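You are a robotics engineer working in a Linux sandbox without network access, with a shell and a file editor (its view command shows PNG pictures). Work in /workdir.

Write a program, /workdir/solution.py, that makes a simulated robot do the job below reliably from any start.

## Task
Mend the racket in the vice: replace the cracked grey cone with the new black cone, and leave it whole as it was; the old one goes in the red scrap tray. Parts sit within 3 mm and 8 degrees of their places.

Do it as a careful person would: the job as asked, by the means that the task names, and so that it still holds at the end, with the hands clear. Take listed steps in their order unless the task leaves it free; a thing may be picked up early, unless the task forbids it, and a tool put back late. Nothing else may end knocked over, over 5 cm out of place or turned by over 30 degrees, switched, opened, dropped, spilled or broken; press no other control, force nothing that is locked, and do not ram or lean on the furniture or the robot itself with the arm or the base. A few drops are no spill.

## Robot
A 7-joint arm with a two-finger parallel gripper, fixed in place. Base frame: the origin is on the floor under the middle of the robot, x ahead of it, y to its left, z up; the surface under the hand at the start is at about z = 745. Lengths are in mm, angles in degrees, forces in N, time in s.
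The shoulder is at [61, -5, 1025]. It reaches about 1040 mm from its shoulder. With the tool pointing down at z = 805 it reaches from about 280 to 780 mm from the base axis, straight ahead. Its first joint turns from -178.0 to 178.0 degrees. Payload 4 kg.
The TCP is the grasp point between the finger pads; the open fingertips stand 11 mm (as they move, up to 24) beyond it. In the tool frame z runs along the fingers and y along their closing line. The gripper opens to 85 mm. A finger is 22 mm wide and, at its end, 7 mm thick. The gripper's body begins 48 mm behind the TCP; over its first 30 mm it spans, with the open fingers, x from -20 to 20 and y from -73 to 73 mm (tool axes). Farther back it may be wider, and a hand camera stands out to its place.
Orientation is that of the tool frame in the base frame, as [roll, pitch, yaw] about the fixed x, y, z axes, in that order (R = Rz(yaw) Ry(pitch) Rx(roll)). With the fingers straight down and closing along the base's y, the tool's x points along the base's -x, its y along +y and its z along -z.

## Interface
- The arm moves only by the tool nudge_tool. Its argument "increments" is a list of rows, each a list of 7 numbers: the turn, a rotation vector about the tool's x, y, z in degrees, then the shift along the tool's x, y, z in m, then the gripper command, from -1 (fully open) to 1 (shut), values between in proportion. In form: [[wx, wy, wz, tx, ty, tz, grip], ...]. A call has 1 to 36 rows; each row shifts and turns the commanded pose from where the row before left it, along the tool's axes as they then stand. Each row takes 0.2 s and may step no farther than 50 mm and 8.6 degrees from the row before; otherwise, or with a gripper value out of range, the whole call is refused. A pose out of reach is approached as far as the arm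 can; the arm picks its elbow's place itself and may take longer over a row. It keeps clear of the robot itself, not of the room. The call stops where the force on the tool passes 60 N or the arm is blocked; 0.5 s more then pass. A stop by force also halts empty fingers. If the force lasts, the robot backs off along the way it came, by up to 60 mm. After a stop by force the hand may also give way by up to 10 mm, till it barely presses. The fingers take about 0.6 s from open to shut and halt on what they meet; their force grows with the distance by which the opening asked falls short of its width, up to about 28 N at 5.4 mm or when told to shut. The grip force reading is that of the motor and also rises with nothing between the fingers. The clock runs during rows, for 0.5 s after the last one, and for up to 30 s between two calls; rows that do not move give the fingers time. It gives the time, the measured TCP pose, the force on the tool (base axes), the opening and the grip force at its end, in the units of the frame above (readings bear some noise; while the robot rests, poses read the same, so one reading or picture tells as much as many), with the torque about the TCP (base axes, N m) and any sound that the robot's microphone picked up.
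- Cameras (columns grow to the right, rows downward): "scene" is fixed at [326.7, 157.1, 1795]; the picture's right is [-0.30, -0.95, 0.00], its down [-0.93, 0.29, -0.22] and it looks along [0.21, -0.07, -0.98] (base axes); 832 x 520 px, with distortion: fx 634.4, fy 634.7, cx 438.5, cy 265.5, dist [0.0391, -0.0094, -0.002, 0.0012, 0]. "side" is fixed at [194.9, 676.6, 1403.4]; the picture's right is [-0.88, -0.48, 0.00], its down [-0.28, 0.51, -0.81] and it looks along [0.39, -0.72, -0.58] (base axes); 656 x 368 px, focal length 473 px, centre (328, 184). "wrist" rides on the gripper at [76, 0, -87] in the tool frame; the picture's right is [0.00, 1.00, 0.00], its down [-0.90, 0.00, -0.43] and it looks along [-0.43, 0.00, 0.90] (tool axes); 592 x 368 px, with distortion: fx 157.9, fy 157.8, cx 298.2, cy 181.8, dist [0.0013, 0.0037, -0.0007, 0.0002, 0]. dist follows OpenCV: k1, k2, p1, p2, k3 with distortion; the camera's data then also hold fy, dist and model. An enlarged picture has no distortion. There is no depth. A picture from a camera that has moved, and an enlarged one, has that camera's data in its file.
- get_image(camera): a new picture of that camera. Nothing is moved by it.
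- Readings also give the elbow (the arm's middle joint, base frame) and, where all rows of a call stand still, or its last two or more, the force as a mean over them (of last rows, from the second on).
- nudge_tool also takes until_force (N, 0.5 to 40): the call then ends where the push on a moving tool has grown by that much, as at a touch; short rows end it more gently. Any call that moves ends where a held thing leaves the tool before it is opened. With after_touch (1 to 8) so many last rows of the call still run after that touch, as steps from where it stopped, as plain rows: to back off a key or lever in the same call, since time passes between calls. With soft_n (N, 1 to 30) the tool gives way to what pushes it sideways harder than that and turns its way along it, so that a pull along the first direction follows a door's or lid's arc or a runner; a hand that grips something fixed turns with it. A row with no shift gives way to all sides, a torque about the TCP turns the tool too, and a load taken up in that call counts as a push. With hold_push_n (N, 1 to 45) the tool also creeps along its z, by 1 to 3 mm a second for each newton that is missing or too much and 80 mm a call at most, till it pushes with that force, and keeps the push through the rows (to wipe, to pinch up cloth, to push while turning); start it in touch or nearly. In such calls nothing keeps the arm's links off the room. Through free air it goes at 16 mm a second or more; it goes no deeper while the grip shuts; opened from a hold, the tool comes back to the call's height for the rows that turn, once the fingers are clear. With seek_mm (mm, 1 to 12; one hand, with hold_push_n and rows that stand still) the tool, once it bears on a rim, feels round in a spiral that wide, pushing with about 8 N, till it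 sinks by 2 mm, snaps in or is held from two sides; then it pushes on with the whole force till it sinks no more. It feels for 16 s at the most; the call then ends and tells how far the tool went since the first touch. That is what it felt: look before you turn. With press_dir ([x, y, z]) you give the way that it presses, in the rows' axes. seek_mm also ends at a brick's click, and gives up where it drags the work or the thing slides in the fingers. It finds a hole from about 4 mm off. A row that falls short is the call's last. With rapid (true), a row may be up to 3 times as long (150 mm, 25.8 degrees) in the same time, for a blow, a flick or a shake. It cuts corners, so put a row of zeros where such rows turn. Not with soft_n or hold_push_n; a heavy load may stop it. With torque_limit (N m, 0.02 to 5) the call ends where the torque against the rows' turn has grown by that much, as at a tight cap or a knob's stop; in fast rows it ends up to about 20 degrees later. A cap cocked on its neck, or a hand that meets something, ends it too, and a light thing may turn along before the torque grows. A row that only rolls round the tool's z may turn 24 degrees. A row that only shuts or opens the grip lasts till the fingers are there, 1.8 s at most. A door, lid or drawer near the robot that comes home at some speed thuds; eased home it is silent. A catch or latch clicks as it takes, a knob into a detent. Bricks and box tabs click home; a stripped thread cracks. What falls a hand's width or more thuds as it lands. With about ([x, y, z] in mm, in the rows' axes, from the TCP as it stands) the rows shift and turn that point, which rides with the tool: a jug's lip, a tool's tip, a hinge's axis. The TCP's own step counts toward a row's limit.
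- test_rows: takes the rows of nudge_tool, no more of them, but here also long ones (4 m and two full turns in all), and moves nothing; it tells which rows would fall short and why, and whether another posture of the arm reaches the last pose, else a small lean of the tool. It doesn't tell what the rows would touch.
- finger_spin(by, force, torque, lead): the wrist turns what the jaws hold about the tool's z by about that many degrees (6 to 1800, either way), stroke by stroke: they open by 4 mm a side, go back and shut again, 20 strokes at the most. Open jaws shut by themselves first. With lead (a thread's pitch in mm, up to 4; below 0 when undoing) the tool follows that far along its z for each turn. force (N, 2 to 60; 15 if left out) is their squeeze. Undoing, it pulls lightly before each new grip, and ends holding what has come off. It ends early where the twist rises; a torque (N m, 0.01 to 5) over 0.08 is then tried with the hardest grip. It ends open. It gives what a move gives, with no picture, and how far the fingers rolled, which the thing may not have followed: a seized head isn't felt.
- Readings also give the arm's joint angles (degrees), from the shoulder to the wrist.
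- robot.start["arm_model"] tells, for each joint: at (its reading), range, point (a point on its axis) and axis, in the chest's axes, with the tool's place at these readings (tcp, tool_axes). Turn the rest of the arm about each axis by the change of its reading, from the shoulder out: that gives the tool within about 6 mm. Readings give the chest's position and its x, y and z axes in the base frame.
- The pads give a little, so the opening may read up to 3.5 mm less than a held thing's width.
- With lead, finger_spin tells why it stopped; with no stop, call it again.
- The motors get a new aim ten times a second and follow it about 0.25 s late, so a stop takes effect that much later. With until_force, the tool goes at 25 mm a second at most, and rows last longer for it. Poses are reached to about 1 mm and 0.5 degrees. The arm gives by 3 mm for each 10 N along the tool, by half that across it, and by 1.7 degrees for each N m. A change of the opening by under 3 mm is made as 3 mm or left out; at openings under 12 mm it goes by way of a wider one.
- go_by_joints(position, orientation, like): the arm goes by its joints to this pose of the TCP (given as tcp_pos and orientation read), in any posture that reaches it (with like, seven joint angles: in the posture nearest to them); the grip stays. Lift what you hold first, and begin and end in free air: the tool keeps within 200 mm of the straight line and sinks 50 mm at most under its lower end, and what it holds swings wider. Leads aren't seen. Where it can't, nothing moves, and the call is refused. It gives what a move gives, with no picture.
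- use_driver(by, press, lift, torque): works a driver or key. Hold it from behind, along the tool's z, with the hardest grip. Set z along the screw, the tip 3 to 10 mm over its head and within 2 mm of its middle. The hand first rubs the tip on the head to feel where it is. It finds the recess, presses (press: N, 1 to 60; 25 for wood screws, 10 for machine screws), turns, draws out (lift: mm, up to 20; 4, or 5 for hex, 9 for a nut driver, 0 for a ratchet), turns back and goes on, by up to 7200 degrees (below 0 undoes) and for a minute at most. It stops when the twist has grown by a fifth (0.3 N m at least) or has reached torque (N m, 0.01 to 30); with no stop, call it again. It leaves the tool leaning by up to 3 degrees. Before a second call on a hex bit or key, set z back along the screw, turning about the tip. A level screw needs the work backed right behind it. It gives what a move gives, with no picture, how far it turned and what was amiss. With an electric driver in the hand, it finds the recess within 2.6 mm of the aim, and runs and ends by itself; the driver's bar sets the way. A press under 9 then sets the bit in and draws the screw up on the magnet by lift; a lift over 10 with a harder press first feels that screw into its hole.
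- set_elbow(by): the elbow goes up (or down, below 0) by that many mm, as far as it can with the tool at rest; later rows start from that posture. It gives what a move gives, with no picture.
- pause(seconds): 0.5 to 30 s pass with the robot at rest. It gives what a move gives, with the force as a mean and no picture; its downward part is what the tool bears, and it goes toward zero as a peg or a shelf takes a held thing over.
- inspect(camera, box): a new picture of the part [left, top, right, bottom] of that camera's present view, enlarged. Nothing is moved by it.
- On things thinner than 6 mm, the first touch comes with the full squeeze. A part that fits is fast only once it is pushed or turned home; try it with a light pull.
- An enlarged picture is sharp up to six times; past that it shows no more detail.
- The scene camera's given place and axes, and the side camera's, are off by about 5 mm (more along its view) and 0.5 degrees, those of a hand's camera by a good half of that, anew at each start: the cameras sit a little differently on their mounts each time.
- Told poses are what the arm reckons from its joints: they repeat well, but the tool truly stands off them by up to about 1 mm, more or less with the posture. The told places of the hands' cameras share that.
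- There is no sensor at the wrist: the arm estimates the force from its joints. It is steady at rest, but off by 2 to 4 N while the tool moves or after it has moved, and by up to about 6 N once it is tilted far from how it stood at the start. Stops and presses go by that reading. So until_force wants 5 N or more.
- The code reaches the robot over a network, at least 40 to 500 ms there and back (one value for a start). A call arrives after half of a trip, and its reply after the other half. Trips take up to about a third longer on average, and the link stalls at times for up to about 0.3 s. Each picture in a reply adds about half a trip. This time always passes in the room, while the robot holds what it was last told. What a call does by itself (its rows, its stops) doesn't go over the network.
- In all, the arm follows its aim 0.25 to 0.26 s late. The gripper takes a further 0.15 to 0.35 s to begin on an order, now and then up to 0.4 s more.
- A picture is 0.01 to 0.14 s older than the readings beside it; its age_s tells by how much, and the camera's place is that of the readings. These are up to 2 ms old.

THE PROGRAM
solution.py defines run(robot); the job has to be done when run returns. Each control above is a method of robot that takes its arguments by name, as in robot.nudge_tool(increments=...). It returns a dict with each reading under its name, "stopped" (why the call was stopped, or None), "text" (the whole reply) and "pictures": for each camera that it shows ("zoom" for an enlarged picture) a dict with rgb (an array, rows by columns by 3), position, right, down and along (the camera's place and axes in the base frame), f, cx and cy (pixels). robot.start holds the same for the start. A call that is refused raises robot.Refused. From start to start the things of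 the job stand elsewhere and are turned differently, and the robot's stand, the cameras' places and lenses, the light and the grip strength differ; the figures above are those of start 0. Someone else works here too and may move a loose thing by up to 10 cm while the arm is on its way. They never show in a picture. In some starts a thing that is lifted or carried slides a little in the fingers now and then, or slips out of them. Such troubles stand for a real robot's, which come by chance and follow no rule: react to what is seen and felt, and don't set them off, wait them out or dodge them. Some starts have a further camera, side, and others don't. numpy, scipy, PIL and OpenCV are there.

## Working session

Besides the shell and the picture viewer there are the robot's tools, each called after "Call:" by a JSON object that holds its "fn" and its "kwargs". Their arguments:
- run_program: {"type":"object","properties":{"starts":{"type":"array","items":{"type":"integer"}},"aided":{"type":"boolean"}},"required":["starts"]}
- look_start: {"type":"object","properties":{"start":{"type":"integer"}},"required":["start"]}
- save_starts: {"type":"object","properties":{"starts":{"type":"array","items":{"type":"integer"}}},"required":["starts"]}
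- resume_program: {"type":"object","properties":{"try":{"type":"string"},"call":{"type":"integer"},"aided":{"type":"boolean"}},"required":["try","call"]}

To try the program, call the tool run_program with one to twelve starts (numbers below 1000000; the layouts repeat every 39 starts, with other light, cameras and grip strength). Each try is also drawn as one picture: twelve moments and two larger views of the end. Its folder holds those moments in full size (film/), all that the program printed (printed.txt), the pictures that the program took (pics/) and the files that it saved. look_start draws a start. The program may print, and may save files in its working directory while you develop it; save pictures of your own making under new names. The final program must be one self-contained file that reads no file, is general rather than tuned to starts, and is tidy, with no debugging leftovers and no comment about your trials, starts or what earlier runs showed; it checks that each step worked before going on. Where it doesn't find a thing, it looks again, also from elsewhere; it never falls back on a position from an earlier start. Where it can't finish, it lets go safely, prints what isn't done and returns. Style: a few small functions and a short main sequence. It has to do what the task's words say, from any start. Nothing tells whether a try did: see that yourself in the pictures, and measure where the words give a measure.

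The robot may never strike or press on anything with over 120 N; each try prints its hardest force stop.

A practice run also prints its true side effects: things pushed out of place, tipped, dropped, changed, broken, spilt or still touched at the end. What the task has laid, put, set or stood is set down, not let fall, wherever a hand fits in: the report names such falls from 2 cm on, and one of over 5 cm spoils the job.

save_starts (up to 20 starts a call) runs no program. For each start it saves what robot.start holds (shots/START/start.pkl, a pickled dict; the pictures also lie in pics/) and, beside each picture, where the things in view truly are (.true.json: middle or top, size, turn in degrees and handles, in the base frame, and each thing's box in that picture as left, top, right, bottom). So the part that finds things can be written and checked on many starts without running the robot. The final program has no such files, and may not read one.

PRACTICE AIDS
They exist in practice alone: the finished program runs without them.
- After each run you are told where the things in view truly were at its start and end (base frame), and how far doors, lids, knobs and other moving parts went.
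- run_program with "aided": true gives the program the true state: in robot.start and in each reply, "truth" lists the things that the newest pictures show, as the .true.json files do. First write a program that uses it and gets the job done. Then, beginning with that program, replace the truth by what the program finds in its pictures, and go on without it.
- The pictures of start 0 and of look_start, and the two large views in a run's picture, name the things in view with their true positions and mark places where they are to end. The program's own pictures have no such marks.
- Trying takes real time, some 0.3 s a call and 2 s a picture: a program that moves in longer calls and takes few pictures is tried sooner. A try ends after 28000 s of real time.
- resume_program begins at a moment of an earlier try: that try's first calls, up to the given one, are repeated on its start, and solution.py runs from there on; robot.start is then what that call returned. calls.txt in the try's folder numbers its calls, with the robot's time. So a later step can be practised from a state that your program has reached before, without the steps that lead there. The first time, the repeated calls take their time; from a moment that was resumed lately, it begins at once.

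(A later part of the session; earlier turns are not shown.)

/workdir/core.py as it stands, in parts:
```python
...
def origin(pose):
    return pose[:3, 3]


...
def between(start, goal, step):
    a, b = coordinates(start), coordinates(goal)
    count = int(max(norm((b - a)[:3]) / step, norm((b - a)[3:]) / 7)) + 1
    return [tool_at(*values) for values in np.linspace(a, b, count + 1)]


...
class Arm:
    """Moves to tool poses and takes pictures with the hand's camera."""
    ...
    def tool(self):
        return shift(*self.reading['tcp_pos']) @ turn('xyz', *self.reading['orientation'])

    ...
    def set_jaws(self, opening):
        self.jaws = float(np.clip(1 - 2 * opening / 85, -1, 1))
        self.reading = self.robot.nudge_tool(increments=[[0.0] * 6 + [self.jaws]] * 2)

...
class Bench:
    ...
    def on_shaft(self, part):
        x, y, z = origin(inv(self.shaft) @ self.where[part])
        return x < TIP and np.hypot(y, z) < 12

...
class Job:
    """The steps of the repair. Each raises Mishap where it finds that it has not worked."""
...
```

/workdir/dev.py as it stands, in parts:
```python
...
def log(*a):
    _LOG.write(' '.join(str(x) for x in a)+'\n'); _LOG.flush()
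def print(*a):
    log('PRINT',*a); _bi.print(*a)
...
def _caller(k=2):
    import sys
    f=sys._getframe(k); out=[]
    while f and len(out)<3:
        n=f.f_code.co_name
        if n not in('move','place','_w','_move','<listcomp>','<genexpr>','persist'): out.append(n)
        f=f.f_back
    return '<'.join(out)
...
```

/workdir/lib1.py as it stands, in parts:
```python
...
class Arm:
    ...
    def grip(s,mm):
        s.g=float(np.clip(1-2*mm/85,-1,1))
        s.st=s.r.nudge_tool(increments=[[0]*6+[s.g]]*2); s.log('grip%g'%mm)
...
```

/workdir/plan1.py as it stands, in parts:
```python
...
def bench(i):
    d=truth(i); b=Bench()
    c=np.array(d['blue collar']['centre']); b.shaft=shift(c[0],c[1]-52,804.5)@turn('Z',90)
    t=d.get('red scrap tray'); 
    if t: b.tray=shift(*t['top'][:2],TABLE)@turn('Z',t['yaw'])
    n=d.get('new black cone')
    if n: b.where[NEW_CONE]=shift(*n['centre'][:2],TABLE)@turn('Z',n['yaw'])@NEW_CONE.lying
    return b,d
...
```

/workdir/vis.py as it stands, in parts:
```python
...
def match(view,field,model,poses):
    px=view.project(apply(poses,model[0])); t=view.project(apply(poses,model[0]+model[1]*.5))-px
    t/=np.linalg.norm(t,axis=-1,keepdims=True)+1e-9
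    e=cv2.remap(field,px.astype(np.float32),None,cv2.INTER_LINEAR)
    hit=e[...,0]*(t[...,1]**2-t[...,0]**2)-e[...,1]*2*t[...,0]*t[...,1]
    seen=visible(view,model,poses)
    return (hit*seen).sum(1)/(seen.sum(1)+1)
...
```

Call:
{"fn": "run_program", "kwargs": {"starts": [1012,1018,1020,1021,1022,1023,1024,1025,1026,1027,1028,1029]}}

```text
start 1012: the program ran to its end; ended at 380 s after 228 calls; force stops 0; side effects: none; picture: runs/051_start1012/film.png
truly, at the start (base frame, mm): new black cone middle [545.0, -95.0, 758.0], turned 62.0 degrees; blue collar middle [696.0, 112.0, 804.0], turned -90.0 degrees; orange racket handle middle [696.0, 185.0, 804.0], turned 90.0 degrees; balance ring middle [696.0, 255.0, 804.0], turned -90.0 degrees; white butt cap middle [696.0, 271.0, 805.0], turned -90.0 degrees; cracked grey cone middle [696.0, 83.0, 804.0], turned -90.0 degrees; red scrap tray top [687.0, 337.0, 749.0], turned -83.0 degrees
truly, at the end (base frame, mm): new black cone middle [696.0, 83.0, 804.0], turned 0.0 degrees; blue collar middle [696.0, 112.0, 805.0], turned 180.0 degrees; orange racket handle middle [696.0, 184.0, 804.0], turned 0.0 degrees; balance ring middle [696.0, 254.0, 804.0], turned -180.0 degrees; white butt cap middle [696.0, 271.0, 805.0], turned 0.0 degrees; cracked grey cone middle [687.0, 343.0, 761.0], turned 0.0 degrees; red scrap tray top [687.0, 337.0, 749.0], turned -83.0 degrees; red scrap tray middle [687.0, 337.0, 759.0], turned -83.0 degrees; handle leaflet middle [874.0, 248.0, 878.0], turned -87.0 degrees
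[-4 3 -1 1~3 -3 g0.8] The racket is mended, the old cone is in the tray.

start 1018: the program ran to its end; ended at 576 s after 428 calls; force stops 0; side effects: none; picture: runs/051_start1018/film.png
truly, at the start (base frame, mm): new black cone middle [358.0, 44.0, 758.0], turned 76.0 degrees; blue collar middle [596.0, 212.0, 804.0], turned -90.0 degrees; orange racket handle middle [596.0, 285.0, 804.0], turned 90.0 degrees; balance ring middle [596.0, 355.0, 804.0], turned -90.0 degrees; white butt cap middle [596.0, 371.0, 805.0], turned -90.0 degrees; cracked grey cone middle [596.0, 183.0, 804.0], turned -90.0 degrees; red scrap tray top [596.0, 442.0, 749.0], turned 154.0 degrees; handle leaflet middle [821.0, 326.0, 878.0], turned -95.0 degrees
truly, at the end (base frame, mm): new black cone middle [596.0, 183.0, 804.0], turned -2.0 degrees; blue collar middle [596.0, 212.0, 805.0], turned -179.0 degrees; orange racket handle middle [596.0, 284.0, 804.0], turned -180.0 degrees; balance ring middle [596.0, 354.0, 804.0], turned 0.0 degrees; white butt cap middle [596.0, 371.0, 805.0], turned -1.0 degrees; cracked grey cone middle [588.0, 444.0, 763.0], turned 74.0 degrees; red scrap tray top [596.0, 442.0, 749.0], turned 154.0 degrees; red scrap tray middle [596.0, 442.0, 759.0], turned 154.0 degrees; handle leaflet middle [821.0, 326.0, 878.0], turned -95.0 degrees
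[-10 -1 4 1 -1 g1.5] con-10 col12 col-2 han14 han-5 han6 han5 han9 rin10 rin-5 rin5 rin-7 [-1 1 1 1~3 -1 g1.3] The racket is mended, the old cone is in the tray.

start 1020: the program ran to its end; ended at 369 s after 251 calls; force stops 0; side effects: none; picture: runs/051_start1020/film.png
truly, at the start (base frame, mm): new black cone middle [447.0, -128.0, 758.0], turned 113.0 degrees; blue collar middle [596.0, 62.0, 804.0], turned -90.0 degrees; orange racket handle middle [596.0, 135.0, 804.0], turned 90.0 degrees; balance ring middle [596.0, 205.0, 804.0], turned -90.0 degrees; white butt cap middle [596.0, 221.0, 805.0], turned -90.0 degrees; cracked grey cone middle [596.0, 33.0, 804.0], turned -90.0 degrees; red scrap tray top [628.0, 268.0, 749.0], turned -7.0 degrees; red scrap tray middle [628.0, 268.0, 759.0], turned -7.0 degrees
truly, at the end (base frame, mm): new black cone middle [596.0, 33.0, 804.0], turned 0.0 degrees; blue collar middle [596.0, 62.0, 805.0], turned 180.0 degrees; orange racket handle middle [596.0, 134.0, 804.0], turned 0.0 degrees; balance ring middle [596.0, 204.0, 804.0], turned 0.0 degrees; white butt cap middle [596.0, 221.0, 805.0], turned -1.0 degrees; cracked grey cone middle [628.0, 259.0, 761.0], turned 54.0 degrees; red scrap tray top [628.0, 268.0, 749.0], turned -7.0 degrees; red scrap tray middle [628.0, 268.0, 759.0], turned -7.0 degrees; handle leaflet middle [844.0, 160.0, 878.0], turned -92.0 degrees
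[-5 -8 -2 -5~5 -0 g1.2] col-7 [-5 5 -3 -5 -0 g1.1] The racket is mended, the old cone is in the tray.

start 1021: the program ran to its end; ended at 347 s after 214 calls; force stops 0; side effects: none; picture: runs/051_start1021/film.png
truly, at the start (base frame, mm): new black cone middle [553.0, 25.0, 758.0], turned 65.0 degrees; blue collar middle [646.0, 162.0, 804.0], turned -90.0 degrees; orange racket handle middle [646.0, 235.0, 804.0], turned 90.0 degrees; balance ring middle [646.0, 305.0, 804.0], turned -90.0 degrees; white butt cap middle [646.0, 321.0, 805.0], turned -90.0 degrees; cracked grey cone middle [646.0, 133.0, 804.0], turned -90.0 degrees; red scrap tray top [549.0, 151.0, 749.0], turned 68.0 degrees; red scrap tray middle [549.0, 151.0, 759.0], turned 68.0 degrees
truly, at the end (base frame, mm): new black cone middle [646.0, 133.0, 804.0], turned 0.0 degrees; blue collar middle [646.0, 162.0, 804.0], turned 0.0 degrees; orange racket handle middle [646.0, 234.0, 804.0], turned 0.0 degrees; balance ring middle [646.0, 304.0, 804.0], turned -180.0 degrees; white butt cap middle [646.0, 321.0, 805.0], turned 0.0 degrees; cracked grey cone middle [549.0, 149.0, 761.0], turned 162.0 degrees; red scrap tray top [549.0, 151.0, 749.0], turned 68.0 degrees; red scrap tray middle [549.0, 151.0, 759.0], turned 68.0 degrees; handle leaflet middle [892.0, 175.0, 878.0], turned -100.0 degrees
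[-3 -5 -6 2~3 -2 g0.5] The racket is mended, the old cone is in the tray.

start 1022: the program ran to its end; ended at 399 s after 296 calls; force stops 0; side effects: none; picture: runs/051_start1022/film.png
truly, at the start (base frame, mm): new black cone middle [569.0, -35.0, 758.0], turned 54.0 degrees; blue collar middle [696.0, 62.0, 804.0], turned -90.0 degrees; orange racket handle middle [696.0, 135.0, 804.0], turned 90.0 degrees; balance ring middle [696.0, 205.0, 804.0], turned -90.0 degrees; white butt cap middle [696.0, 221.0, 805.0], turned -90.0 degrees; cracked grey cone middle [696.0, 33.0, 804.0], turned -90.0 degrees; red scrap tray top [600.0, 240.0, 749.0], turned 66.0 degrees; red scrap tray middle [600.0, 240.0, 759.0], turned 66.0 degrees
truly, at the end (base frame, mm): new black cone middle [696.0, 33.0, 804.0], turned 0.0 degrees; blue collar middle [696.0, 62.0, 804.0], turned -180.0 degrees; orange racket handle middle [696.0, 134.0, 804.0], turned -180.0 degrees; balance ring middle [696.0, 204.0, 804.0], turned 0.0 degrees; white butt cap middle [696.0, 221.0, 805.0], turned 0.0 degrees; cracked grey cone middle [601.0, 239.0, 761.0], turned 144.0 degrees; red scrap tray top [600.0, 240.0, 749.0], turned 66.0 degrees; red scrap tray middle [600.0, 240.0, 759.0], turned 66.0 degrees; handle leaflet middle [896.0, 121.0, 878.0], turned -76.0 degrees
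[-3 5 5 6~8 -2 g1.4] rin7 rin-8 rin-6 rin-5 [-3 5 6 -0~2 -2 g0.7] The racket is mended, the old cone is in the tray.

start 1023: the program ran to its end; ended at 386 s after 217 calls; force stops 0; side effects: none; picture: runs/051_start1023/film.png
truly, at the start (base frame, mm): new black cone middle [589.0, 57.0, 758.0], turned 101.0 degrees; blue collar middle [646.0, 112.0, 804.0], turned -90.0 degrees; orange racket handle middle [646.0, 185.0, 804.0], turned 90.0 degrees; balance ring middle [646.0, 255.0, 804.0], turned -90.0 degrees; white butt cap middle [646.0, 271.0, 805.0], turned -90.0 degrees; cracked grey cone middle [646.0, 83.0, 804.0], turned -90.0 degrees; red scrap tray top [621.0, 202.0, 749.0], turned -154.0 degrees; red scrap tray middle [621.0, 202.0, 759.0], turned -154.0 degrees
truly, at the end (base frame, mm): new black cone middle [646.0, 83.0, 805.0], turned -180.0 degrees; blue collar middle [646.0, 112.0, 805.0], turned -180.0 degrees; orange racket handle middle [646.0, 184.0, 804.0], turned -180.0 degrees; balance ring middle [646.0, 254.0, 804.0], turned -180.0 degrees; white butt cap middle [646.0, 271.0, 805.0], turned 0.0 degrees; cracked grey cone middle [598.0, 201.0, 763.0], turned -107.0 degrees; red scrap tray top [621.0, 202.0, 749.0], turned -154.0 degrees; red scrap tray middle [621.0, 202.0, 759.0], turned -154.0 degrees; handle leaflet middle [916.0, 45.0, 878.0], turned -91.0 degrees
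[-3 5 3 3~4 -1 g0.7] The racket is mended, the old cone is in the tray.

start 1024: the program ran to its end; ended at 612 s after 491 calls; force stops 0; side effects: none; picture: runs/051_start1024/film.png
truly, at the start (base frame, mm): new black cone middle [363.0, 47.0, 758.0], turned 116.0 degrees; blue collar middle [596.0, 162.0, 804.0], turned -90.0 degrees; orange racket handle middle [596.0, 235.0, 804.0], turned 90.0 degrees; balance ring middle [596.0, 305.0, 804.0], turned -90.0 degrees; white butt cap middle [596.0, 321.0, 805.0], turned -90.0 degrees; cracked grey cone middle [596.0, 133.0, 804.0], turned -90.0 degrees; red scrap tray top [674.0, 195.0, 749.0], turned -69.0 degrees; red scrap tray middle [674.0, 195.0, 759.0], turned -69.0 degrees
truly, at the end (base frame, mm): new black cone middle [596.0, 133.0, 804.0], turned 0.0 degrees; blue collar middle [596.0, 162.0, 804.0], turned 0.0 degrees; orange racket handle middle [596.0, 234.0, 804.0], turned -180.0 degrees; balance ring middle [596.0, 304.0, 804.0], turned -180.0 degrees; white butt cap middle [596.0, 321.0, 805.0], turned -2.0 degrees; cracked grey cone middle [664.0, 200.0, 761.0], turned -18.0 degrees; red scrap tray top [674.0, 195.0, 749.0], turned -69.0 degrees; red scrap tray middle [674.0, 195.0, 759.0], turned -69.0 degrees; handle leaflet middle [865.0, 111.0, 878.0], turned -88.0 degrees
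[-2 12 5 4~6 -0 g0.9] col12 col11 han7 han3 rin9 rin-3 rin3 rin-6 rin4 [-9 -7 6 -1~4 -0 g0.8] con-9 col-11 col-8 col-7 han6 [-2 -5 1 1 -0 g0.7] The racket is mended, the old cone is in the tray.

start 1025: the program ran to its end; ended at 695 s after 582 calls; force stops 0; side effects: none; picture: runs/051_start1025/film.png
truly, at the start (base frame, mm): new black cone middle [546.0, -43.0, 758.0], turned 57.0 degrees; blue collar middle [696.0, 12.0, 804.0], turned -90.0 degrees; orange racket handle middle [696.0, 85.0, 804.0], turned 90.0 degrees; balance ring middle [696.0, 155.0, 804.0], turned -90.0 degrees; white butt cap middle [696.0, 171.0, 805.0], turned -90.0 degrees; cracked grey cone middle [696.0, -17.0, 804.0], turned -90.0 degrees; red scrap tray top [678.0, 133.0, 749.0], turned 68.0 degrees; red scrap tray middle [678.0, 133.0, 759.0], turned 68.0 degrees
truly, at the end (base frame, mm): new black cone middle [696.0, -17.0, 804.0], turned -180.0 degrees; blue collar middle [696.0, 12.0, 804.0], turned 0.0 degrees; orange racket handle middle [696.0, 84.0, 804.0], turned 0.0 degrees; balance ring middle [696.0, 154.0, 804.0], turned 0.0 degrees; white butt cap middle [696.0, 171.0, 805.0], turned -1.0 degrees; cracked grey cone middle [664.0, 120.0, 761.0], turned 161.0 degrees; red scrap tray top [678.0, 133.0, 749.0], turned 68.0 degrees; red scrap tray middle [678.0, 133.0, 759.0], turned 68.0 degrees; handle leaflet middle [873.0, 125.0, 878.0], turned -87.0 degrees
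[4 7 2 6~9 -1 g0.7] col7 col6 col9 col6 col8 han9 han6 han5 rin12 [-7 6 3 -3~5 -1 g1.0] con-6 con6 con6 con7 con7 col12 han9 rin-6 rin2 rin5 [5 -7 1 -1~5 -1 g0.7] col-7 [6 -3~6 -2 -2 -1 g0.7] The racket is mended, the old cone is in the tray.

start 1026: the program ran to its end; ended at 506 s after 419 calls; force stops 0; side effects: none; picture: runs/051_start1026/film.png
truly, at the start (base frame, mm): new black cone middle [391.0, -107.0, 758.0], turned 95.0 degrees; blue collar middle [596.0, 62.0, 804.0], turned -90.0 degrees; orange racket handle middle [596.0, 134.0, 804.0], turned 90.0 degrees; balance ring middle [596.0, 204.0, 804.0], turned -90.0 degrees; white butt cap middle [596.0, 221.0, 805.0], turned -90.0 degrees; cracked grey cone middle [596.0, 33.0, 804.0], turned -90.0 degrees; red scrap tray top [412.0, 31.0, 749.0], turned -3.0 degrees; red scrap tray middle [412.0, 31.0, 759.0], turned -3.0 degrees
truly, at the end (base frame, mm): new black cone middle [596.0, 32.0, 804.0], turned 0.0 degrees; blue collar middle [596.0, 62.0, 805.0], turned 180.0 degrees; orange racket handle middle [596.0, 134.0, 804.0], turned 0.0 degrees; balance ring middle [596.0, 204.0, 804.0], turned -180.0 degrees; white butt cap middle [596.0, 221.0, 805.0], turned 0.0 degrees; cracked grey cone middle [413.0, 29.0, 761.0], turned 90.0 degrees; red scrap tray top [412.0, 31.0, 749.0], turned -4.0 degrees; handle leaflet middle [860.0, 234.0, 878.0], turned -86.0 degrees; red scrap tray middle [412.0, 31.0, 759.0], turned -4.0 degrees
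[-4 8 -4 -3~5 -1 g1.4] col8 han-5 rin-5 rin7 rin6 rin5 rin7 [-9 -5 -1 9~11 -2 g0.9] con-9 col-6 rin12 [-4 2 -1 1 -1 g1.3] The racket is mended, the old cone is in the tray.

start 1027: the program ran to its end; ended at 395 s after 300 calls; force stops 0; side effects: none; picture: runs/051_start1027/film.png
truly, at the start (base frame, mm): new black cone middle [371.0, -70.0, 758.0], turned 95.0 degrees; blue collar middle [596.0, 62.0, 804.0], turned -90.0 degrees; orange racket handle middle [596.0, 135.0, 804.0], turned 90.0 degrees; balance ring middle [596.0, 205.0, 804.0], turned -90.0 degrees; white butt cap middle [596.0, 221.0, 805.0], turned -90.0 degrees; cracked grey cone middle [596.0, 33.0, 804.0], turned -90.0 degrees
truly, at the end (base frame, mm): new black cone middle [596.0, 33.0, 804.0], turned 1.0 degrees; blue collar middle [596.0, 62.0, 805.0], turned 0.0 degrees; orange racket handle middle [596.0, 134.0, 804.0], turned 180.0 degrees; balance ring middle [596.0, 204.0, 804.0], turned -180.0 degrees; white butt cap middle [596.0, 221.0, 805.0], turned 0.0 degrees; cracked grey cone middle [636.0, 171.0, 761.0], turned -180.0 degrees; red scrap tray top [624.0, 176.0, 749.0], turned -156.0 degrees; red scrap tray middle [624.0, 176.0, 759.0], turned -156.0 degrees; handle leaflet middle [843.0, 55.0, 878.0], turned -92.0 degrees
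[-0 10 -1 5~8 -1 g1.0] col10 han-6 han6 rin8 [-1 -5 -0 -1~5 -1 g1.5] The racket is mended, the old cone is in the tray.

start 1028: the program ran to its end; ended at 434 s after 296 calls; force stops 0; side effects: none; picture: runs/051_start1028/film.png
truly, at the start (base frame, mm): new black cone middle [497.0, -108.0, 758.0], turned 102.0 degrees; blue collar middle [596.0, 62.0, 804.0], turned -90.0 degrees; orange racket handle middle [596.0, 135.0, 804.0], turned 90.0 degrees; balance ring middle [596.0, 205.0, 804.0], turned -90.0 degrees; white butt cap middle [596.0, 221.0, 805.0], turned -90.0 degrees; cracked grey cone middle [596.0, 33.0, 804.0], turned -90.0 degrees; red scrap tray top [604.0, 295.0, 749.0], turned 1.0 degrees; handle leaflet middle [797.0, 69.0, 878.0], turned -90.0 degrees; red scrap tray middle [604.0, 295.0, 759.0], turned 1.0 degrees
truly, at the end (base frame, mm): new black cone middle [596.0, 33.0, 805.0], turned -179.0 degrees; blue collar middle [596.0, 62.0, 804.0], turned -1.0 degrees; orange racket handle middle [596.0, 134.0, 805.0], turned -180.0 degrees; balance ring middle [596.0, 204.0, 804.0], turned 0.0 degrees; white butt cap middle [596.0, 221.0, 805.0], turned -179.0 degrees; cracked grey cone middle [589.0, 294.0, 761.0], turned 0.0 degrees; red scrap tray top [604.0, 295.0, 749.0], turned 1.0 degrees; red scrap tray middle [604.0, 295.0, 759.0], turned 1.0 degrees; handle leaflet middle [797.0, 69.0, 878.0], turned -90.0 degrees
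[0 9 2~5 5~8 0 g1.2] col9 col-5 rin9 [3 -1 5 0~3 0 g1.2] The racket is mended, the old cone is in the tray.

start 1029: the program ran to its end; ended at 506 s after 349 calls; force stops 0; side effects: none; picture: runs/051_start1029/film.png
truly, at the start (base frame, mm): new black cone middle [616.0, -196.0, 758.0], turned 93.0 degrees; blue collar middle [696.0, 12.0, 804.0], turned -90.0 degrees; orange racket handle middle [696.0, 85.0, 804.0], turned 90.0 degrees; balance ring middle [696.0, 155.0, 804.0], turned -90.0 degrees; white butt cap middle [696.0, 171.0, 805.0], turned -90.0 degrees; cracked grey cone middle [696.0, -17.0, 804.0], turned -90.0 degrees; red scrap tray top [535.0, 10.0, 749.0], turned -169.0 degrees; red scrap tray middle [535.0, 10.0, 759.0], turned -169.0 degrees
truly, at the end (base frame, mm): new black cone middle [696.0, -17.0, 805.0], turned -3.0 degrees; blue collar middle [696.0, 12.0, 804.0], turned -180.0 degrees; orange racket handle middle [696.0, 84.0, 804.0], turned 0.0 degrees; balance ring middle [696.0, 154.0, 804.0], turned -180.0 degrees; white butt cap middle [696.0, 171.0, 805.0], turned -178.0 degrees; cracked grey cone middle [535.0, 8.0, 761.0], turned 90.0 degrees; red scrap tray top [535.0, 10.0, 749.0], turned -169.0 degrees; handle leaflet middle [934.0, 103.0, 878.0], turned -100.0 degrees; red scrap tray middle [535.0, 10.0, 759.0], turned -169.0 degrees
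[-1 10 -5~8 1~2 1 g1.1] col10 col6 han-10 rin10 rin6 rin8 rin5 [-1 4 -2~3 2 1 g1.3] The racket is mended, the old cone is in the tray.
```

```bash
cd /workdir && cp core.py core_v6.py; ls runs/051_start1012 | grep -v -E '^[0-9]{3}_' ; cat > /tmp/mv.py <<'EOF'
import glob,re,numpy as np
n=0
for d in sorted(glob.glob('/workdir/runs/0[2-5]*')):
    try: L=open(d+'/log.txt').read().split('\n')
    except: continue
    if any('INJECT' in l for l in L): continue
    step=None; pos={}
    for l in L:
        if l.startswith('=='): step=l.split(' cpu')[0][3:]
        m=re.match(r'  rest (\S+)\s+\[(.*?)\] h=(\S+) p=\S+ score=(\S+)',l)
        if m and step and float(m[4])>0.2:
            p=np.array(m[2].split(),float)
            if 'see_tray' in m[1]: name='tray'
            elif 'confirm' in m[1]: name=step.split(' ',1)[-1]
            else: continue
            if name in pos and (name=='tray' or step.startswith('mount')) and np.linalg.norm(p-pos[name])>6: print(d[14:],step,name,pos[name],p,m[4])
            pos[name]=p
    n+=1
print(n)
EOF
python3 /tmp/mv.py | tail -30; grep -l -E "slipped|missed|not found|met something" runs/0[3-5]*/printed.txt | tr '\n' ' '
```

```text
calls.txt
film
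film.png
log.txt
pics
printed.txt
solution.py
046_start1000 mount butt cap butt cap [512.2 199.6 760. ] [512.1 178.2 760. ] 0.39
046_start1005 mount balance ring balance ring [546.6 499.  757. ] [546.2 489.2 757. ] 0.44
046_start1010 mount balance ring balance ring [461.4 333.8 757. ] [461.3 344.3 757. ] 0.47
050_start1012 mount new cone new cone [ 536.1 -115.5  757.5] [456.9 159.4 757.5] 0.35
050_start1012 mount balance ring balance ring [562.8 224.  757. ] [562.  214.7 757. ] 0.44
050_start1013 mount handle handle [477.1 293.2 757.5] [475.4 423.3 757.5] 0.34
050_start1015 mount collar collar [546.7 486.  758.5] [546.7 471.9 758.5] 0.53
050_start1015 mount handle handle [441.5 368.8 757.5] [440.8 238.9 757.5] 0.45
050_start1015 mount balance ring balance ring [511.6 345.  757. ] [511.7 334.6 757. ] 0.46
050_start1017 mount collar collar [476.2 226.2 758.5] [476.1 212.  758.5] 0.53
050_start1018 mount new cone new cone [353.   22.3 757.5] [355.7 436.4 757.5] 0.43
050_start1018 mount collar collar [355.8 381.4 758.5] [356.1 395.4 758.5] 0.48
050_start1019 mount new cone new cone [ 498.3 -173.3  757.5] [497.6 392.  757.5] 0.45
051_start1012 mount new cone new cone [ 535.9 -114.7  757.5] [421.9 300.9 757.5] 0.45
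051_start1012 mount handle handle [527.7 293.7 757.5] [527.5 424.  757.5] 0.46
051_start1018 mount new cone new cone [353.2  21.5 757.5] [357.4 436.5 757.5] 0.41
051_start1021 mount new cone new cone [542.2   3.5 757.5] [474.7 454.8 757.5] 0.39
051_start1021 mount collar collar [546.1 470.3 758.5] [545.9 484.  758.5] 0.52
051_start1021 mount balance ring balance ring [510.7 342.7 757. ] [510.5 332.6 757. ] 0.47
051_start1022 mount collar collar [491.7 350.1 758.5] [491.7 336.2 758.5] 0.49
051_start1022 mount balance ring balance ring [596.7 373.9 757. ] [596.6 384.2 757. ] 0.42
051_start1023 mount new cone new cone [593.7  34.5 757.5] [473.6 371.  757.5] 0.40
051_start1023 mount handle handle [476.9 118.2 757.5] [476.8 248.3 757.5] 0.46
051_start1024 mount collar collar [497.  472.7 758.5] [496.6 486.7 758.5] 0.55
051_start1026 mount collar collar [496.7 370.7 758.5] [497.  385.  758.5] 0.53
051_start1026 mount balance ring balance ring [461.6 233.1 757. ] [461.6 243.5 757. ] 0.46
051_start1028 mount new cone new cone [ 502.6 -130.5  757.5] [391.5 110.6 757.5] 0.41
051_start1028 mount balance ring balance ring [461.2 164.5 757. ] [460.8 174.8 757. ] 0.40
051_start1029 mount new cone new cone [ 617.2 -218.3  757.5] [525.4 306.9 757.5] 0.41
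151
runs/037_start25/printed.txt runs/039_start1/printed.txt runs/039_start2/printed.txt runs/039_start3/printed.txt runs/039_start4/printed.txt runs/039_start5/printed.txt runs/039_start6/printed.txt 
```

```bash
cd /workdir && awk '/== mount new cone/,/== mount collar/' runs/051_start1023/log.txt | grep -v -E "^  (look|roll|spot)" | cut -c1-150 | head -24; cat runs/037_start25/printed.txt | cut -c1-300
```

```text
== mount new cone cpu 11
  mv travel<hover<confirm         t=189 c=[588.2  65.7 845.1 -78.8  15.1  -0.2] e=[ 1. -0.  0.] F=[-0.4, 2.0, -1.7] op=40.8 j6,7=[62.2, -58.5]  
  rest see_part<confirm<locate      [593.7  34.5 757.5] h=101.7 p=0.0 score=0.43
  jaws 61 -> 61.5 gf=0.0 F=[-0.6, 1.8, -1.3]
  mv travel<descend<pick          t=195 c=[582.3  55.  809.6  11.8 -45.2   0. ] e=[ 0.3 -0.1 -0.1] F=[-1.0, -0.6, 2.0] op=61.5 j6,7=[-43.7, -19.3]  
  mv descend<pick<take            t=198 c=[582.7  55.  765.9  11.8 -45.3   0.1] e=[ 0.7 -0.1  1.2] F=[0.1, 0.2, 7.0] op=61.5 j6,7=[-51.3, -17.4]  
  jaws 0 -> 44.9 gf=37.0 F=[-0.8, -0.6, 11.3]
  mv travel<descend<lay           t=202 c=[582.1  55.  809.4  11.9 -45.   -0.1] e=[ 0.1 -0.1 -0.3] F=[1.1, -1.0, 3.0] op=44.9 j6,7=[-42.9, -18.6]  
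  mv travel<descend<lay           t=205 c=[476.4 394.  811.2  -0.1  -0.1  -0.2] e=[-0.2  0.5 -0.5] F=[-2.8, 0.1, -0.3] op=44.9 j6,7=[55.1, -38.5]  
  mv descend<lay<make_handy       t=207 c=[476.6 393.5 769.8  -0.1  -0.2  -0. ] e=[0.  0.  3.1] F=[-2.3, -1.4, 6.9] op=44.9 j6,7=[49.8, -38.1]  
  jaws 61 -> 61.5 gf=0.1 F=[-0.5, -0.2, 1.0]
  mv release<lay<make_handy       t=211 c=[476.9 393.5 811.7  -0.1  -0.2  -0.1] e=[ 0.3  0.  -0. ] F=[-2.0, 0.2, -1.0] op=61.5 j6,7=[54.9, -38.5]  
  mv travel<hover<confirm         t=214 c=[476.8 402.9 845.3 -90.1  14.9   0.2] e=[ 0.2 -0.2  0.2] F=[-2.1, -0.6, -1.2] op=61.5 j6,7=[48.6, -102.3]  
  rest see_part<confirm<locate      [473.6 371.  757.5] h=90.3 p=0.0 score=0.40
  jaws 41 -> 41.7 gf=0.1 F=[-2.3, -0.6, -1.0]
  mv travel<descend<pick          t=218 c=[473.9 400.6 817.2 -90.   14.9   0.2] e=[ 0.4 -0.3  0.3] F=[0.7, 0.5, -0.9] op=41.7 j6,7=[44.7, -99.9]  
  mv descend<pick<mount           t=220 c=[473.2 400.7 771.3 -90.   14.9   0.2] e=[-0.3 -0.2 -0.6] F=[-4.1, 0.2, -1.6] op=41.7 j6,7=[39.2, -96.6]  
  jaws 0 -> 25.2 gf=37.3 F=[-1.6, -0.5, -0.9]
  mv travel<enter<mount           t=223 c=[473.2 400.4 816.6 -89.7  14.8   0.2] e=[-0.3 -0.5 -0.3] F=[-1.5, -0.2, 1.1] op=25.2 j6,7=[44.7, -99.8]  
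  mv travel<enter<mount           t=225 c=[646.5 324.8 818.7 -90.2  15.2   0.1] e=[ 0.1 -0.4 -0.6] F=[-2.2, 0.5, 0.4] op=25.2 j6,7=[63.2, -94.9]  
  mv enter<mount<_persist         t=226 c=[646.8 314.6 819.9 -90.1  15.2   0.2] e=[ 0.4 -0.6  0.6] F=[-1.7, -0.3, -0.3] op=25.2 j6,7=[62.7, -93.8]  
  fit measure_grip<enter<mount     [646.8 284.6 805.6] h=89.8 p=-0.3 score=0.42 d=[-0.1 -0.   0.2]
  mv enter<mount<_persist         t=228 c=[646.3 310.2 819.  -90.2  15.5  -0.1] e=[-0.   0.  -0.4] F=[0.5, -0.4, -0.8] op=25.2 j6,7=[62.8, -93.0]  
  mv enter<mount<_persist         t=231 c=[646.5 286.8 819.1 -90.2  15.5  -0.1] e=[ 0.2 -0.4 -0.3] F=[-0.3, -2.2, -0.9] op=25.2 j6,7=[62.1, -90.4]  
ring -5 5 -5 5 -2 [-11 -14 -15 2 -1 ] cone -11 -6 -6 -6 -9 collar -6 2 handle -11 -3 [-11 -1 -1 11 !0 ] park: the fingers missed the butt cap
ring -2 mount: the hand met something on its way down
mount: the hand met something on its way down
mount: the hand met something on its way down
mount: the hand met something on its way down
mount: the hand met something on its way down
Stopped: the hand met something on its way down. Not done: mount butt cap, inspect
```

```bash
cd /workdir && cat > inj_drop.py <<'EOF'

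# ---- injected drops
_rng=[None]; _left=[2]
_m2=Arm.move
def _mv_inj(self,goal,step=30,**g):
    j=_J[0]
    if _rng[0] is None: _rng[0]=np.random.default_rng(int(abs(self.robot.start['tcp_pos'][0]*1000+self.robot.start['tcp_pos'][1]*77+self.robot.start['pictures']['wrist']['rgb'][::7,::7].sum()))+SEED)
    r=_rng[0]
    if j and j.held and _left[0] and not j.bench.on_shaft(j.held) and self.opening>5 and 'travel' in _caller() and r.random()<1/8:
        _left[0]-=1
        path=between(self.aim,goal,2); mid=path[r.integers(len(path))]
        _m2(self,mid,step,**g)
        h=origin(self.tool@inv(j.grip.tool)@j.held.middle)
        print('INJECT drop',j.held.name,h.round())
        self.set_jaws(min(85,self.opening+14)); self.set_jaws(0)
    return _m2(self,goal,step,**g)
Arm.move=_mv_inj
SEED=2
_omf2=Job.misfit
Job.misfit=lambda self,part: _omf2(self,part)._replace(worst_roll=0)
EOF
cat core.py dev.py inj_drop.py > solution.py
```

```text
(no output)
```

Call:
{"fn": "run_program", "kwargs": {"starts": [1030,1031,1032,1033,1034,1035,1036,1037]}}

```text
start 1030: the program ran to its end; ended at 424 s after 225 calls; force stops 0; side effects: none; picture: runs/052_start1030/film.png
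truly, at the start (base frame, mm): new black cone middle [460.0, -85.0, 758.0], turned 58.0 degrees; blue collar middle [646.0, 62.0, 804.0], turned -90.0 degrees; orange racket handle middle [646.0, 135.0, 804.0], turned 90.0 degrees; balance ring middle [646.0, 205.0, 804.0], turned -90.0 degrees; white butt cap middle [646.0, 221.0, 805.0], turned -90.0 degrees; cracked grey cone middle [646.0, 33.0, 804.0], turned -90.0 degrees; red scrap tray top [523.0, 161.0, 749.0], turned -76.0 degrees; red scrap tray middle [523.0, 161.0, 759.0], turned -76.0 degrees; handle leaflet middle [805.0, 149.0, 878.0], turned -86.0 degrees
truly, at the end (base frame, mm): new black cone middle [646.0, 33.0, 804.0], turned -180.0 degrees; blue collar middle [646.0, 62.0, 804.0], turned 0.0 degrees; orange racket handle middle [646.0, 134.0, 805.0], turned 0.0 degrees; balance ring middle [646.0, 204.0, 804.0], turned -180.0 degrees; white butt cap middle [646.0, 221.0, 805.0], turned -179.0 degrees; cracked grey cone middle [519.0, 157.0, 761.0], turned -163.0 degrees; red scrap tray top [523.0, 161.0, 749.0], turned -76.0 degrees; handle leaflet middle [805.0, 149.0, 878.0], turned -86.0 degrees; red scrap tray middle [523.0, 161.0, 759.0], turned -76.0 degrees
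INJECT drop collar [628. 240. 833.]
park: the collar slipped out of the fingers
INJECT drop collar [371. 134. 812.]
mount: the collar slipped out of the fingers
The racket is mended, the old cone is in the tray.

start 1031: the program ran to its end; ended at 651 s after 323 calls; force stops 0; side effects: none; picture: runs/052_start1031/film.png
truly, at the start (base frame, mm): new black cone middle [469.0, -84.0, 758.0], turned 99.0 degrees; blue collar middle [646.0, 112.0, 804.0], turned -90.0 degrees; orange racket handle middle [646.0, 185.0, 804.0], turned 90.0 degrees; balance ring middle [646.0, 255.0, 804.0], turned -90.0 degrees; white butt cap middle [646.0, 271.0, 805.0], turned -90.0 degrees; cracked grey cone middle [646.0, 83.0, 804.0], turned -90.0 degrees; red scrap tray top [613.0, 243.0, 749.0], turned -73.0 degrees; red scrap tray middle [613.0, 243.0, 759.0], turned -73.0 degrees; handle leaflet middle [848.0, 206.0, 878.0], turned -94.0 degrees
truly, at the end (base frame, mm): new black cone middle [646.0, 83.0, 804.0], turned 0.0 degrees; blue collar middle [646.0, 112.0, 804.0], turned -180.0 degrees; orange racket handle middle [442.0, 324.0, 757.0], turned 180.0 degrees; balance ring middle [476.0, 219.0, 757.0], turned 179.0 degrees; white butt cap middle [546.0, 358.0, 760.0], turned -90.0 degrees; cracked grey cone middle [607.0, 238.0, 761.0], turned 0.0 degrees; red scrap tray top [613.0, 243.0, 749.0], turned -73.0 degrees; red scrap tray middle [613.0, 243.0, 759.0], turned -73.0 degrees; handle leaflet middle [848.0, 206.0, 878.0], turned -94.0 degrees
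INJECT drop handle [441. 323. 824.]
park: the handle slipped out of the fingers
INJECT drop collar [549. 424. 818.]
park: the collar slipped out of the fingers
mount: the handle lies awkwardly
mount: the handle lies awkwardly
mount: the handle lies awkwardly
mount: the handle lies awkwardly
mount: the handle lies awkwardly
Stopped: the handle lies awkwardly. Not done: mount handle, mount balance ring, mount butt cap, inspect

start 1032: the program ran to its end; ended at 352 s after 230 calls; force stops 0; side effects: none; picture: runs/052_start1032/film.png
truly, at the start (base frame, mm): new black cone middle [476.0, 20.0, 758.0], turned 82.0 degrees; blue collar middle [646.0, 112.0, 804.0], turned -90.0 degrees; orange racket handle middle [646.0, 185.0, 804.0], turned 90.0 degrees; balance ring middle [646.0, 255.0, 804.0], turned -90.0 degrees; white butt cap middle [646.0, 271.0, 805.0], turned -90.0 degrees; cracked grey cone middle [646.0, 83.0, 804.0], turned -90.0 degrees; red scrap tray top [568.0, 268.0, 749.0], turned -126.0 degrees
truly, at the end (base frame, mm): new black cone middle [646.0, 83.0, 804.0], turned 0.0 degrees; blue collar middle [646.0, 112.0, 804.0], turned 0.0 degrees; orange racket handle middle [646.0, 184.0, 804.0], turned -180.0 degrees; balance ring middle [646.0, 254.0, 804.0], turned 180.0 degrees; white butt cap middle [646.0, 271.0, 805.0], turned 0.0 degrees; cracked grey cone middle [609.0, 273.0, 763.0], turned 144.0 degrees; red scrap tray top [568.0, 268.0, 749.0], turned -126.0 degrees; red scrap tray middle [568.0, 268.0, 759.0], turned -126.0 degrees; handle leaflet middle [834.0, 135.0, 878.0], turned -78.0 degrees
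INJECT drop balance ring [496. 315. 802.]
park: the balance ring slipped out of the fingers
INJECT drop cracked cone [569. 271. 836.]
scrap: the cracked cone slipped out of the fingers
The racket is mended, the old cone is in the tray.

start 1033: the program ran to its end; ended at 377 s after 202 calls; force stops 0; side effects: none; picture: runs/052_start1033/film.png
truly, at the start (base frame, mm): new black cone middle [444.0, 46.0, 758.0], turned 60.0 degrees; blue collar middle [696.0, 162.0, 804.0], turned -90.0 degrees; orange racket handle middle [696.0, 235.0, 804.0], turned 90.0 degrees; balance ring middle [696.0, 305.0, 804.0], turned -90.0 degrees; white butt cap middle [696.0, 321.0, 805.0], turned -90.0 degrees; cracked grey cone middle [696.0, 133.0, 804.0], turned -90.0 degrees; red scrap tray top [583.0, 165.0, 749.0], turned -176.0 degrees; red scrap tray middle [583.0, 165.0, 759.0], turned -176.0 degrees
truly, at the end (base frame, mm): new black cone middle [696.0, 133.0, 804.0], turned -180.0 degrees; blue collar middle [696.0, 162.0, 804.0], turned 0.0 degrees; orange racket handle middle [696.0, 234.0, 804.0], turned 0.0 degrees; balance ring middle [696.0, 304.0, 804.0], turned 0.0 degrees; white butt cap middle [696.0, 321.0, 805.0], turned -178.0 degrees; cracked grey cone middle [584.0, 166.0, 761.0], turned 90.0 degrees; red scrap tray top [583.0, 165.0, 749.0], turned -176.0 degrees; red scrap tray middle [583.0, 165.0, 759.0], turned -176.0 degrees; handle leaflet middle [915.0, 145.0, 878.0], turned -97.0 degrees
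The racket is mended, the old cone is in the tray.

start 1034: the program ran to its end; ended at 455 s after 261 calls; force stops 0; side effects: none; picture: runs/052_start1034/film.png
truly, at the start (base frame, mm): new black cone middle [400.0, -108.0, 758.0], turned 87.0 degrees; blue collar middle [596.0, 62.0, 804.0], turned -90.0 degrees; orange racket handle middle [596.0, 135.0, 804.0], turned 90.0 degrees; balance ring middle [596.0, 205.0, 804.0], turned -90.0 degrees; white butt cap middle [596.0, 221.0, 805.0], turned -90.0 degrees; cracked grey cone middle [596.0, 33.0, 804.0], turned -90.0 degrees; red scrap tray top [665.0, 133.0, 749.0], turned -111.0 degrees; red scrap tray middle [665.0, 133.0, 759.0], turned -111.0 degrees
truly, at the end (base frame, mm): new black cone middle [596.0, 33.0, 805.0], turned -19.0 degrees; blue collar middle [596.0, 62.0, 805.0], turned -180.0 degrees; orange racket handle middle [596.0, 134.0, 805.0], turned -180.0 degrees; balance ring middle [596.0, 204.0, 804.0], turned 0.0 degrees; white butt cap middle [596.0, 221.0, 805.0], turned -2.0 degrees; cracked grey cone middle [665.0, 131.0, 761.0], turned -18.0 degrees; red scrap tray top [665.0, 133.0, 749.0], turned -111.0 degrees; red scrap tray middle [665.0, 133.0, 759.0], turned -111.0 degrees; handle leaflet middle [867.0, 195.0, 878.0], turned -93.0 degrees
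INJECT drop butt cap [556. 272. 804.]
park: the butt cap slipped out of the fingers
INJECT drop collar [497. 345. 788.]
mount: the collar slipped out of the fingers
The racket is mended, the old cone is in the tray.

start 1035: the program ran to its end; ended at 402 s after 236 calls; force stops 0; side effects: none; picture: runs/052_start1035/film.png
truly, at the start (base frame, mm): new black cone middle [522.0, 12.0, 758.0], turned 119.0 degrees; blue collar middle [696.0, 112.0, 804.0], turned -90.0 degrees; orange racket handle middle [696.0, 184.0, 804.0], turned 90.0 degrees; balance ring middle [696.0, 254.0, 804.0], turned -90.0 degrees; white butt cap middle [696.0, 271.0, 805.0], turned -90.0 degrees; cracked grey cone middle [696.0, 83.0, 804.0], turned -90.0 degrees; red scrap tray top [539.0, 151.0, 749.0], turned -56.0 degrees
truly, at the end (base frame, mm): new black cone middle [696.0, 83.0, 804.0], turned 0.0 degrees; blue collar middle [696.0, 112.0, 804.0], turned 0.0 degrees; orange racket handle middle [696.0, 184.0, 804.0], turned 0.0 degrees; balance ring middle [696.0, 254.0, 804.0], turned 0.0 degrees; white butt cap middle [696.0, 271.0, 805.0], turned 180.0 degrees; cracked grey cone middle [540.0, 150.0, 761.0], turned -144.0 degrees; red scrap tray top [539.0, 151.0, 749.0], turned -56.0 degrees; red scrap tray middle [539.0, 151.0, 759.0], turned -56.0 degrees; handle leaflet middle [922.0, 137.0, 878.0], turned -88.0 degrees
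INJECT drop butt cap [619. 346. 805.]
park: the butt cap slipped out of the fingers
INJECT drop balance ring [596. 290. 803.]
park: the balance ring slipped out of the fingers
The racket is mended, the old cone is in the tray.

start 1036: the program ran to its end; ended at 374 s after 242 calls; force stops 0; side effects: none; picture: runs/052_start1036/film.png
truly, at the start (base frame, mm): new black cone middle [452.0, -51.0, 758.0], turned 79.0 degrees; blue collar middle [596.0, 112.0, 804.0], turned -90.0 degrees; orange racket handle middle [596.0, 185.0, 804.0], turned 90.0 degrees; balance ring middle [596.0, 255.0, 804.0], turned -90.0 degrees; white butt cap middle [596.0, 271.0, 805.0], turned -90.0 degrees; cracked grey cone middle [596.0, 83.0, 804.0], turned -90.0 degrees; red scrap tray top [472.0, 91.0, 749.0], turned -151.0 degrees; red scrap tray middle [472.0, 91.0, 759.0], turned -151.0 degrees; handle leaflet middle [801.0, 267.0, 878.0], turned -95.0 degrees
truly, at the end (base frame, mm): new black cone middle [596.0, 83.0, 804.0], turned 0.0 degrees; blue collar middle [596.0, 112.0, 805.0], turned -180.0 degrees; orange racket handle middle [596.0, 184.0, 804.0], turned 0.0 degrees; balance ring middle [596.0, 254.0, 804.0], turned -180.0 degrees; white butt cap middle [596.0, 271.0, 805.0], turned -1.0 degrees; cracked grey cone middle [473.0, 91.0, 771.0], turned 0.0 degrees; red scrap tray top [472.0, 91.0, 749.0], turned -151.0 degrees; handle leaflet middle [801.0, 267.0, 878.0], turned -95.0 degrees; red scrap tray middle [472.0, 91.0, 759.0], turned -151.0 degrees
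INJECT drop cracked cone [596. 308. 810.]
scrap: the cracked cone slipped out of the fingers
INJECT drop handle [393. 253. 791.]
mount: the handle slipped out of the fingers
The racket is mended, the old cone is in the tray.

start 1037: the program ran to its end; ended at 255 s after 155 calls; force stops 0; side effects: none; picture: runs/052_start1037/film.png
truly, at the start (base frame, mm): new black cone middle [420.0, -48.0, 758.0], turned 100.0 degrees; blue collar middle [596.0, 12.0, 804.0], turned -90.0 degrees; orange racket handle middle [596.0, 84.0, 804.0], turned 90.0 degrees; balance ring middle [596.0, 154.0, 804.0], turned -90.0 degrees; white butt cap middle [596.0, 171.0, 805.0], turned -90.0 degrees; cracked grey cone middle [596.0, -17.0, 804.0], turned -90.0 degrees; red scrap tray top [566.0, 262.0, 749.0], turned 146.0 degrees; red scrap tray middle [566.0, 262.0, 759.0], turned 146.0 degrees; handle leaflet middle [787.0, 148.0, 878.0], turned -99.0 degrees
truly, at the end (base frame, mm): new black cone middle [420.0, -48.0, 758.0], turned 100.0 degrees; blue collar middle [596.0, 12.0, 804.0], turned -90.0 degrees; orange racket handle middle [596.0, 84.0, 804.0], turned 90.0 degrees; balance ring middle [596.0, 154.0, 804.0], turned -90.0 degrees; white butt cap middle [678.0, 179.0, 760.0], turned 8.0 degrees; cracked grey cone middle [596.0, -17.0, 804.0], turned -90.0 degrees; red scrap tray top [566.0, 262.0, 749.0], turned 146.0 degrees; red scrap tray middle [566.0, 262.0, 759.0], turned 146.0 degrees; handle leaflet middle [787.0, 148.0, 878.0], turned -99.0 degrees
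INJECT drop butt cap [595. 196. 810.]
park: the butt cap slipped out of the fingers
park: the butt cap was not found
park: the butt cap was not found
park: the butt cap was not found
park: the butt cap was not found
Stopped: the butt cap was not found. Not done: park butt cap, park balance ring, park handle, park collar, scrap cracked cone, mount new cone, mount collar, mount handle, mount balance ring, mount butt cap, inspect
```

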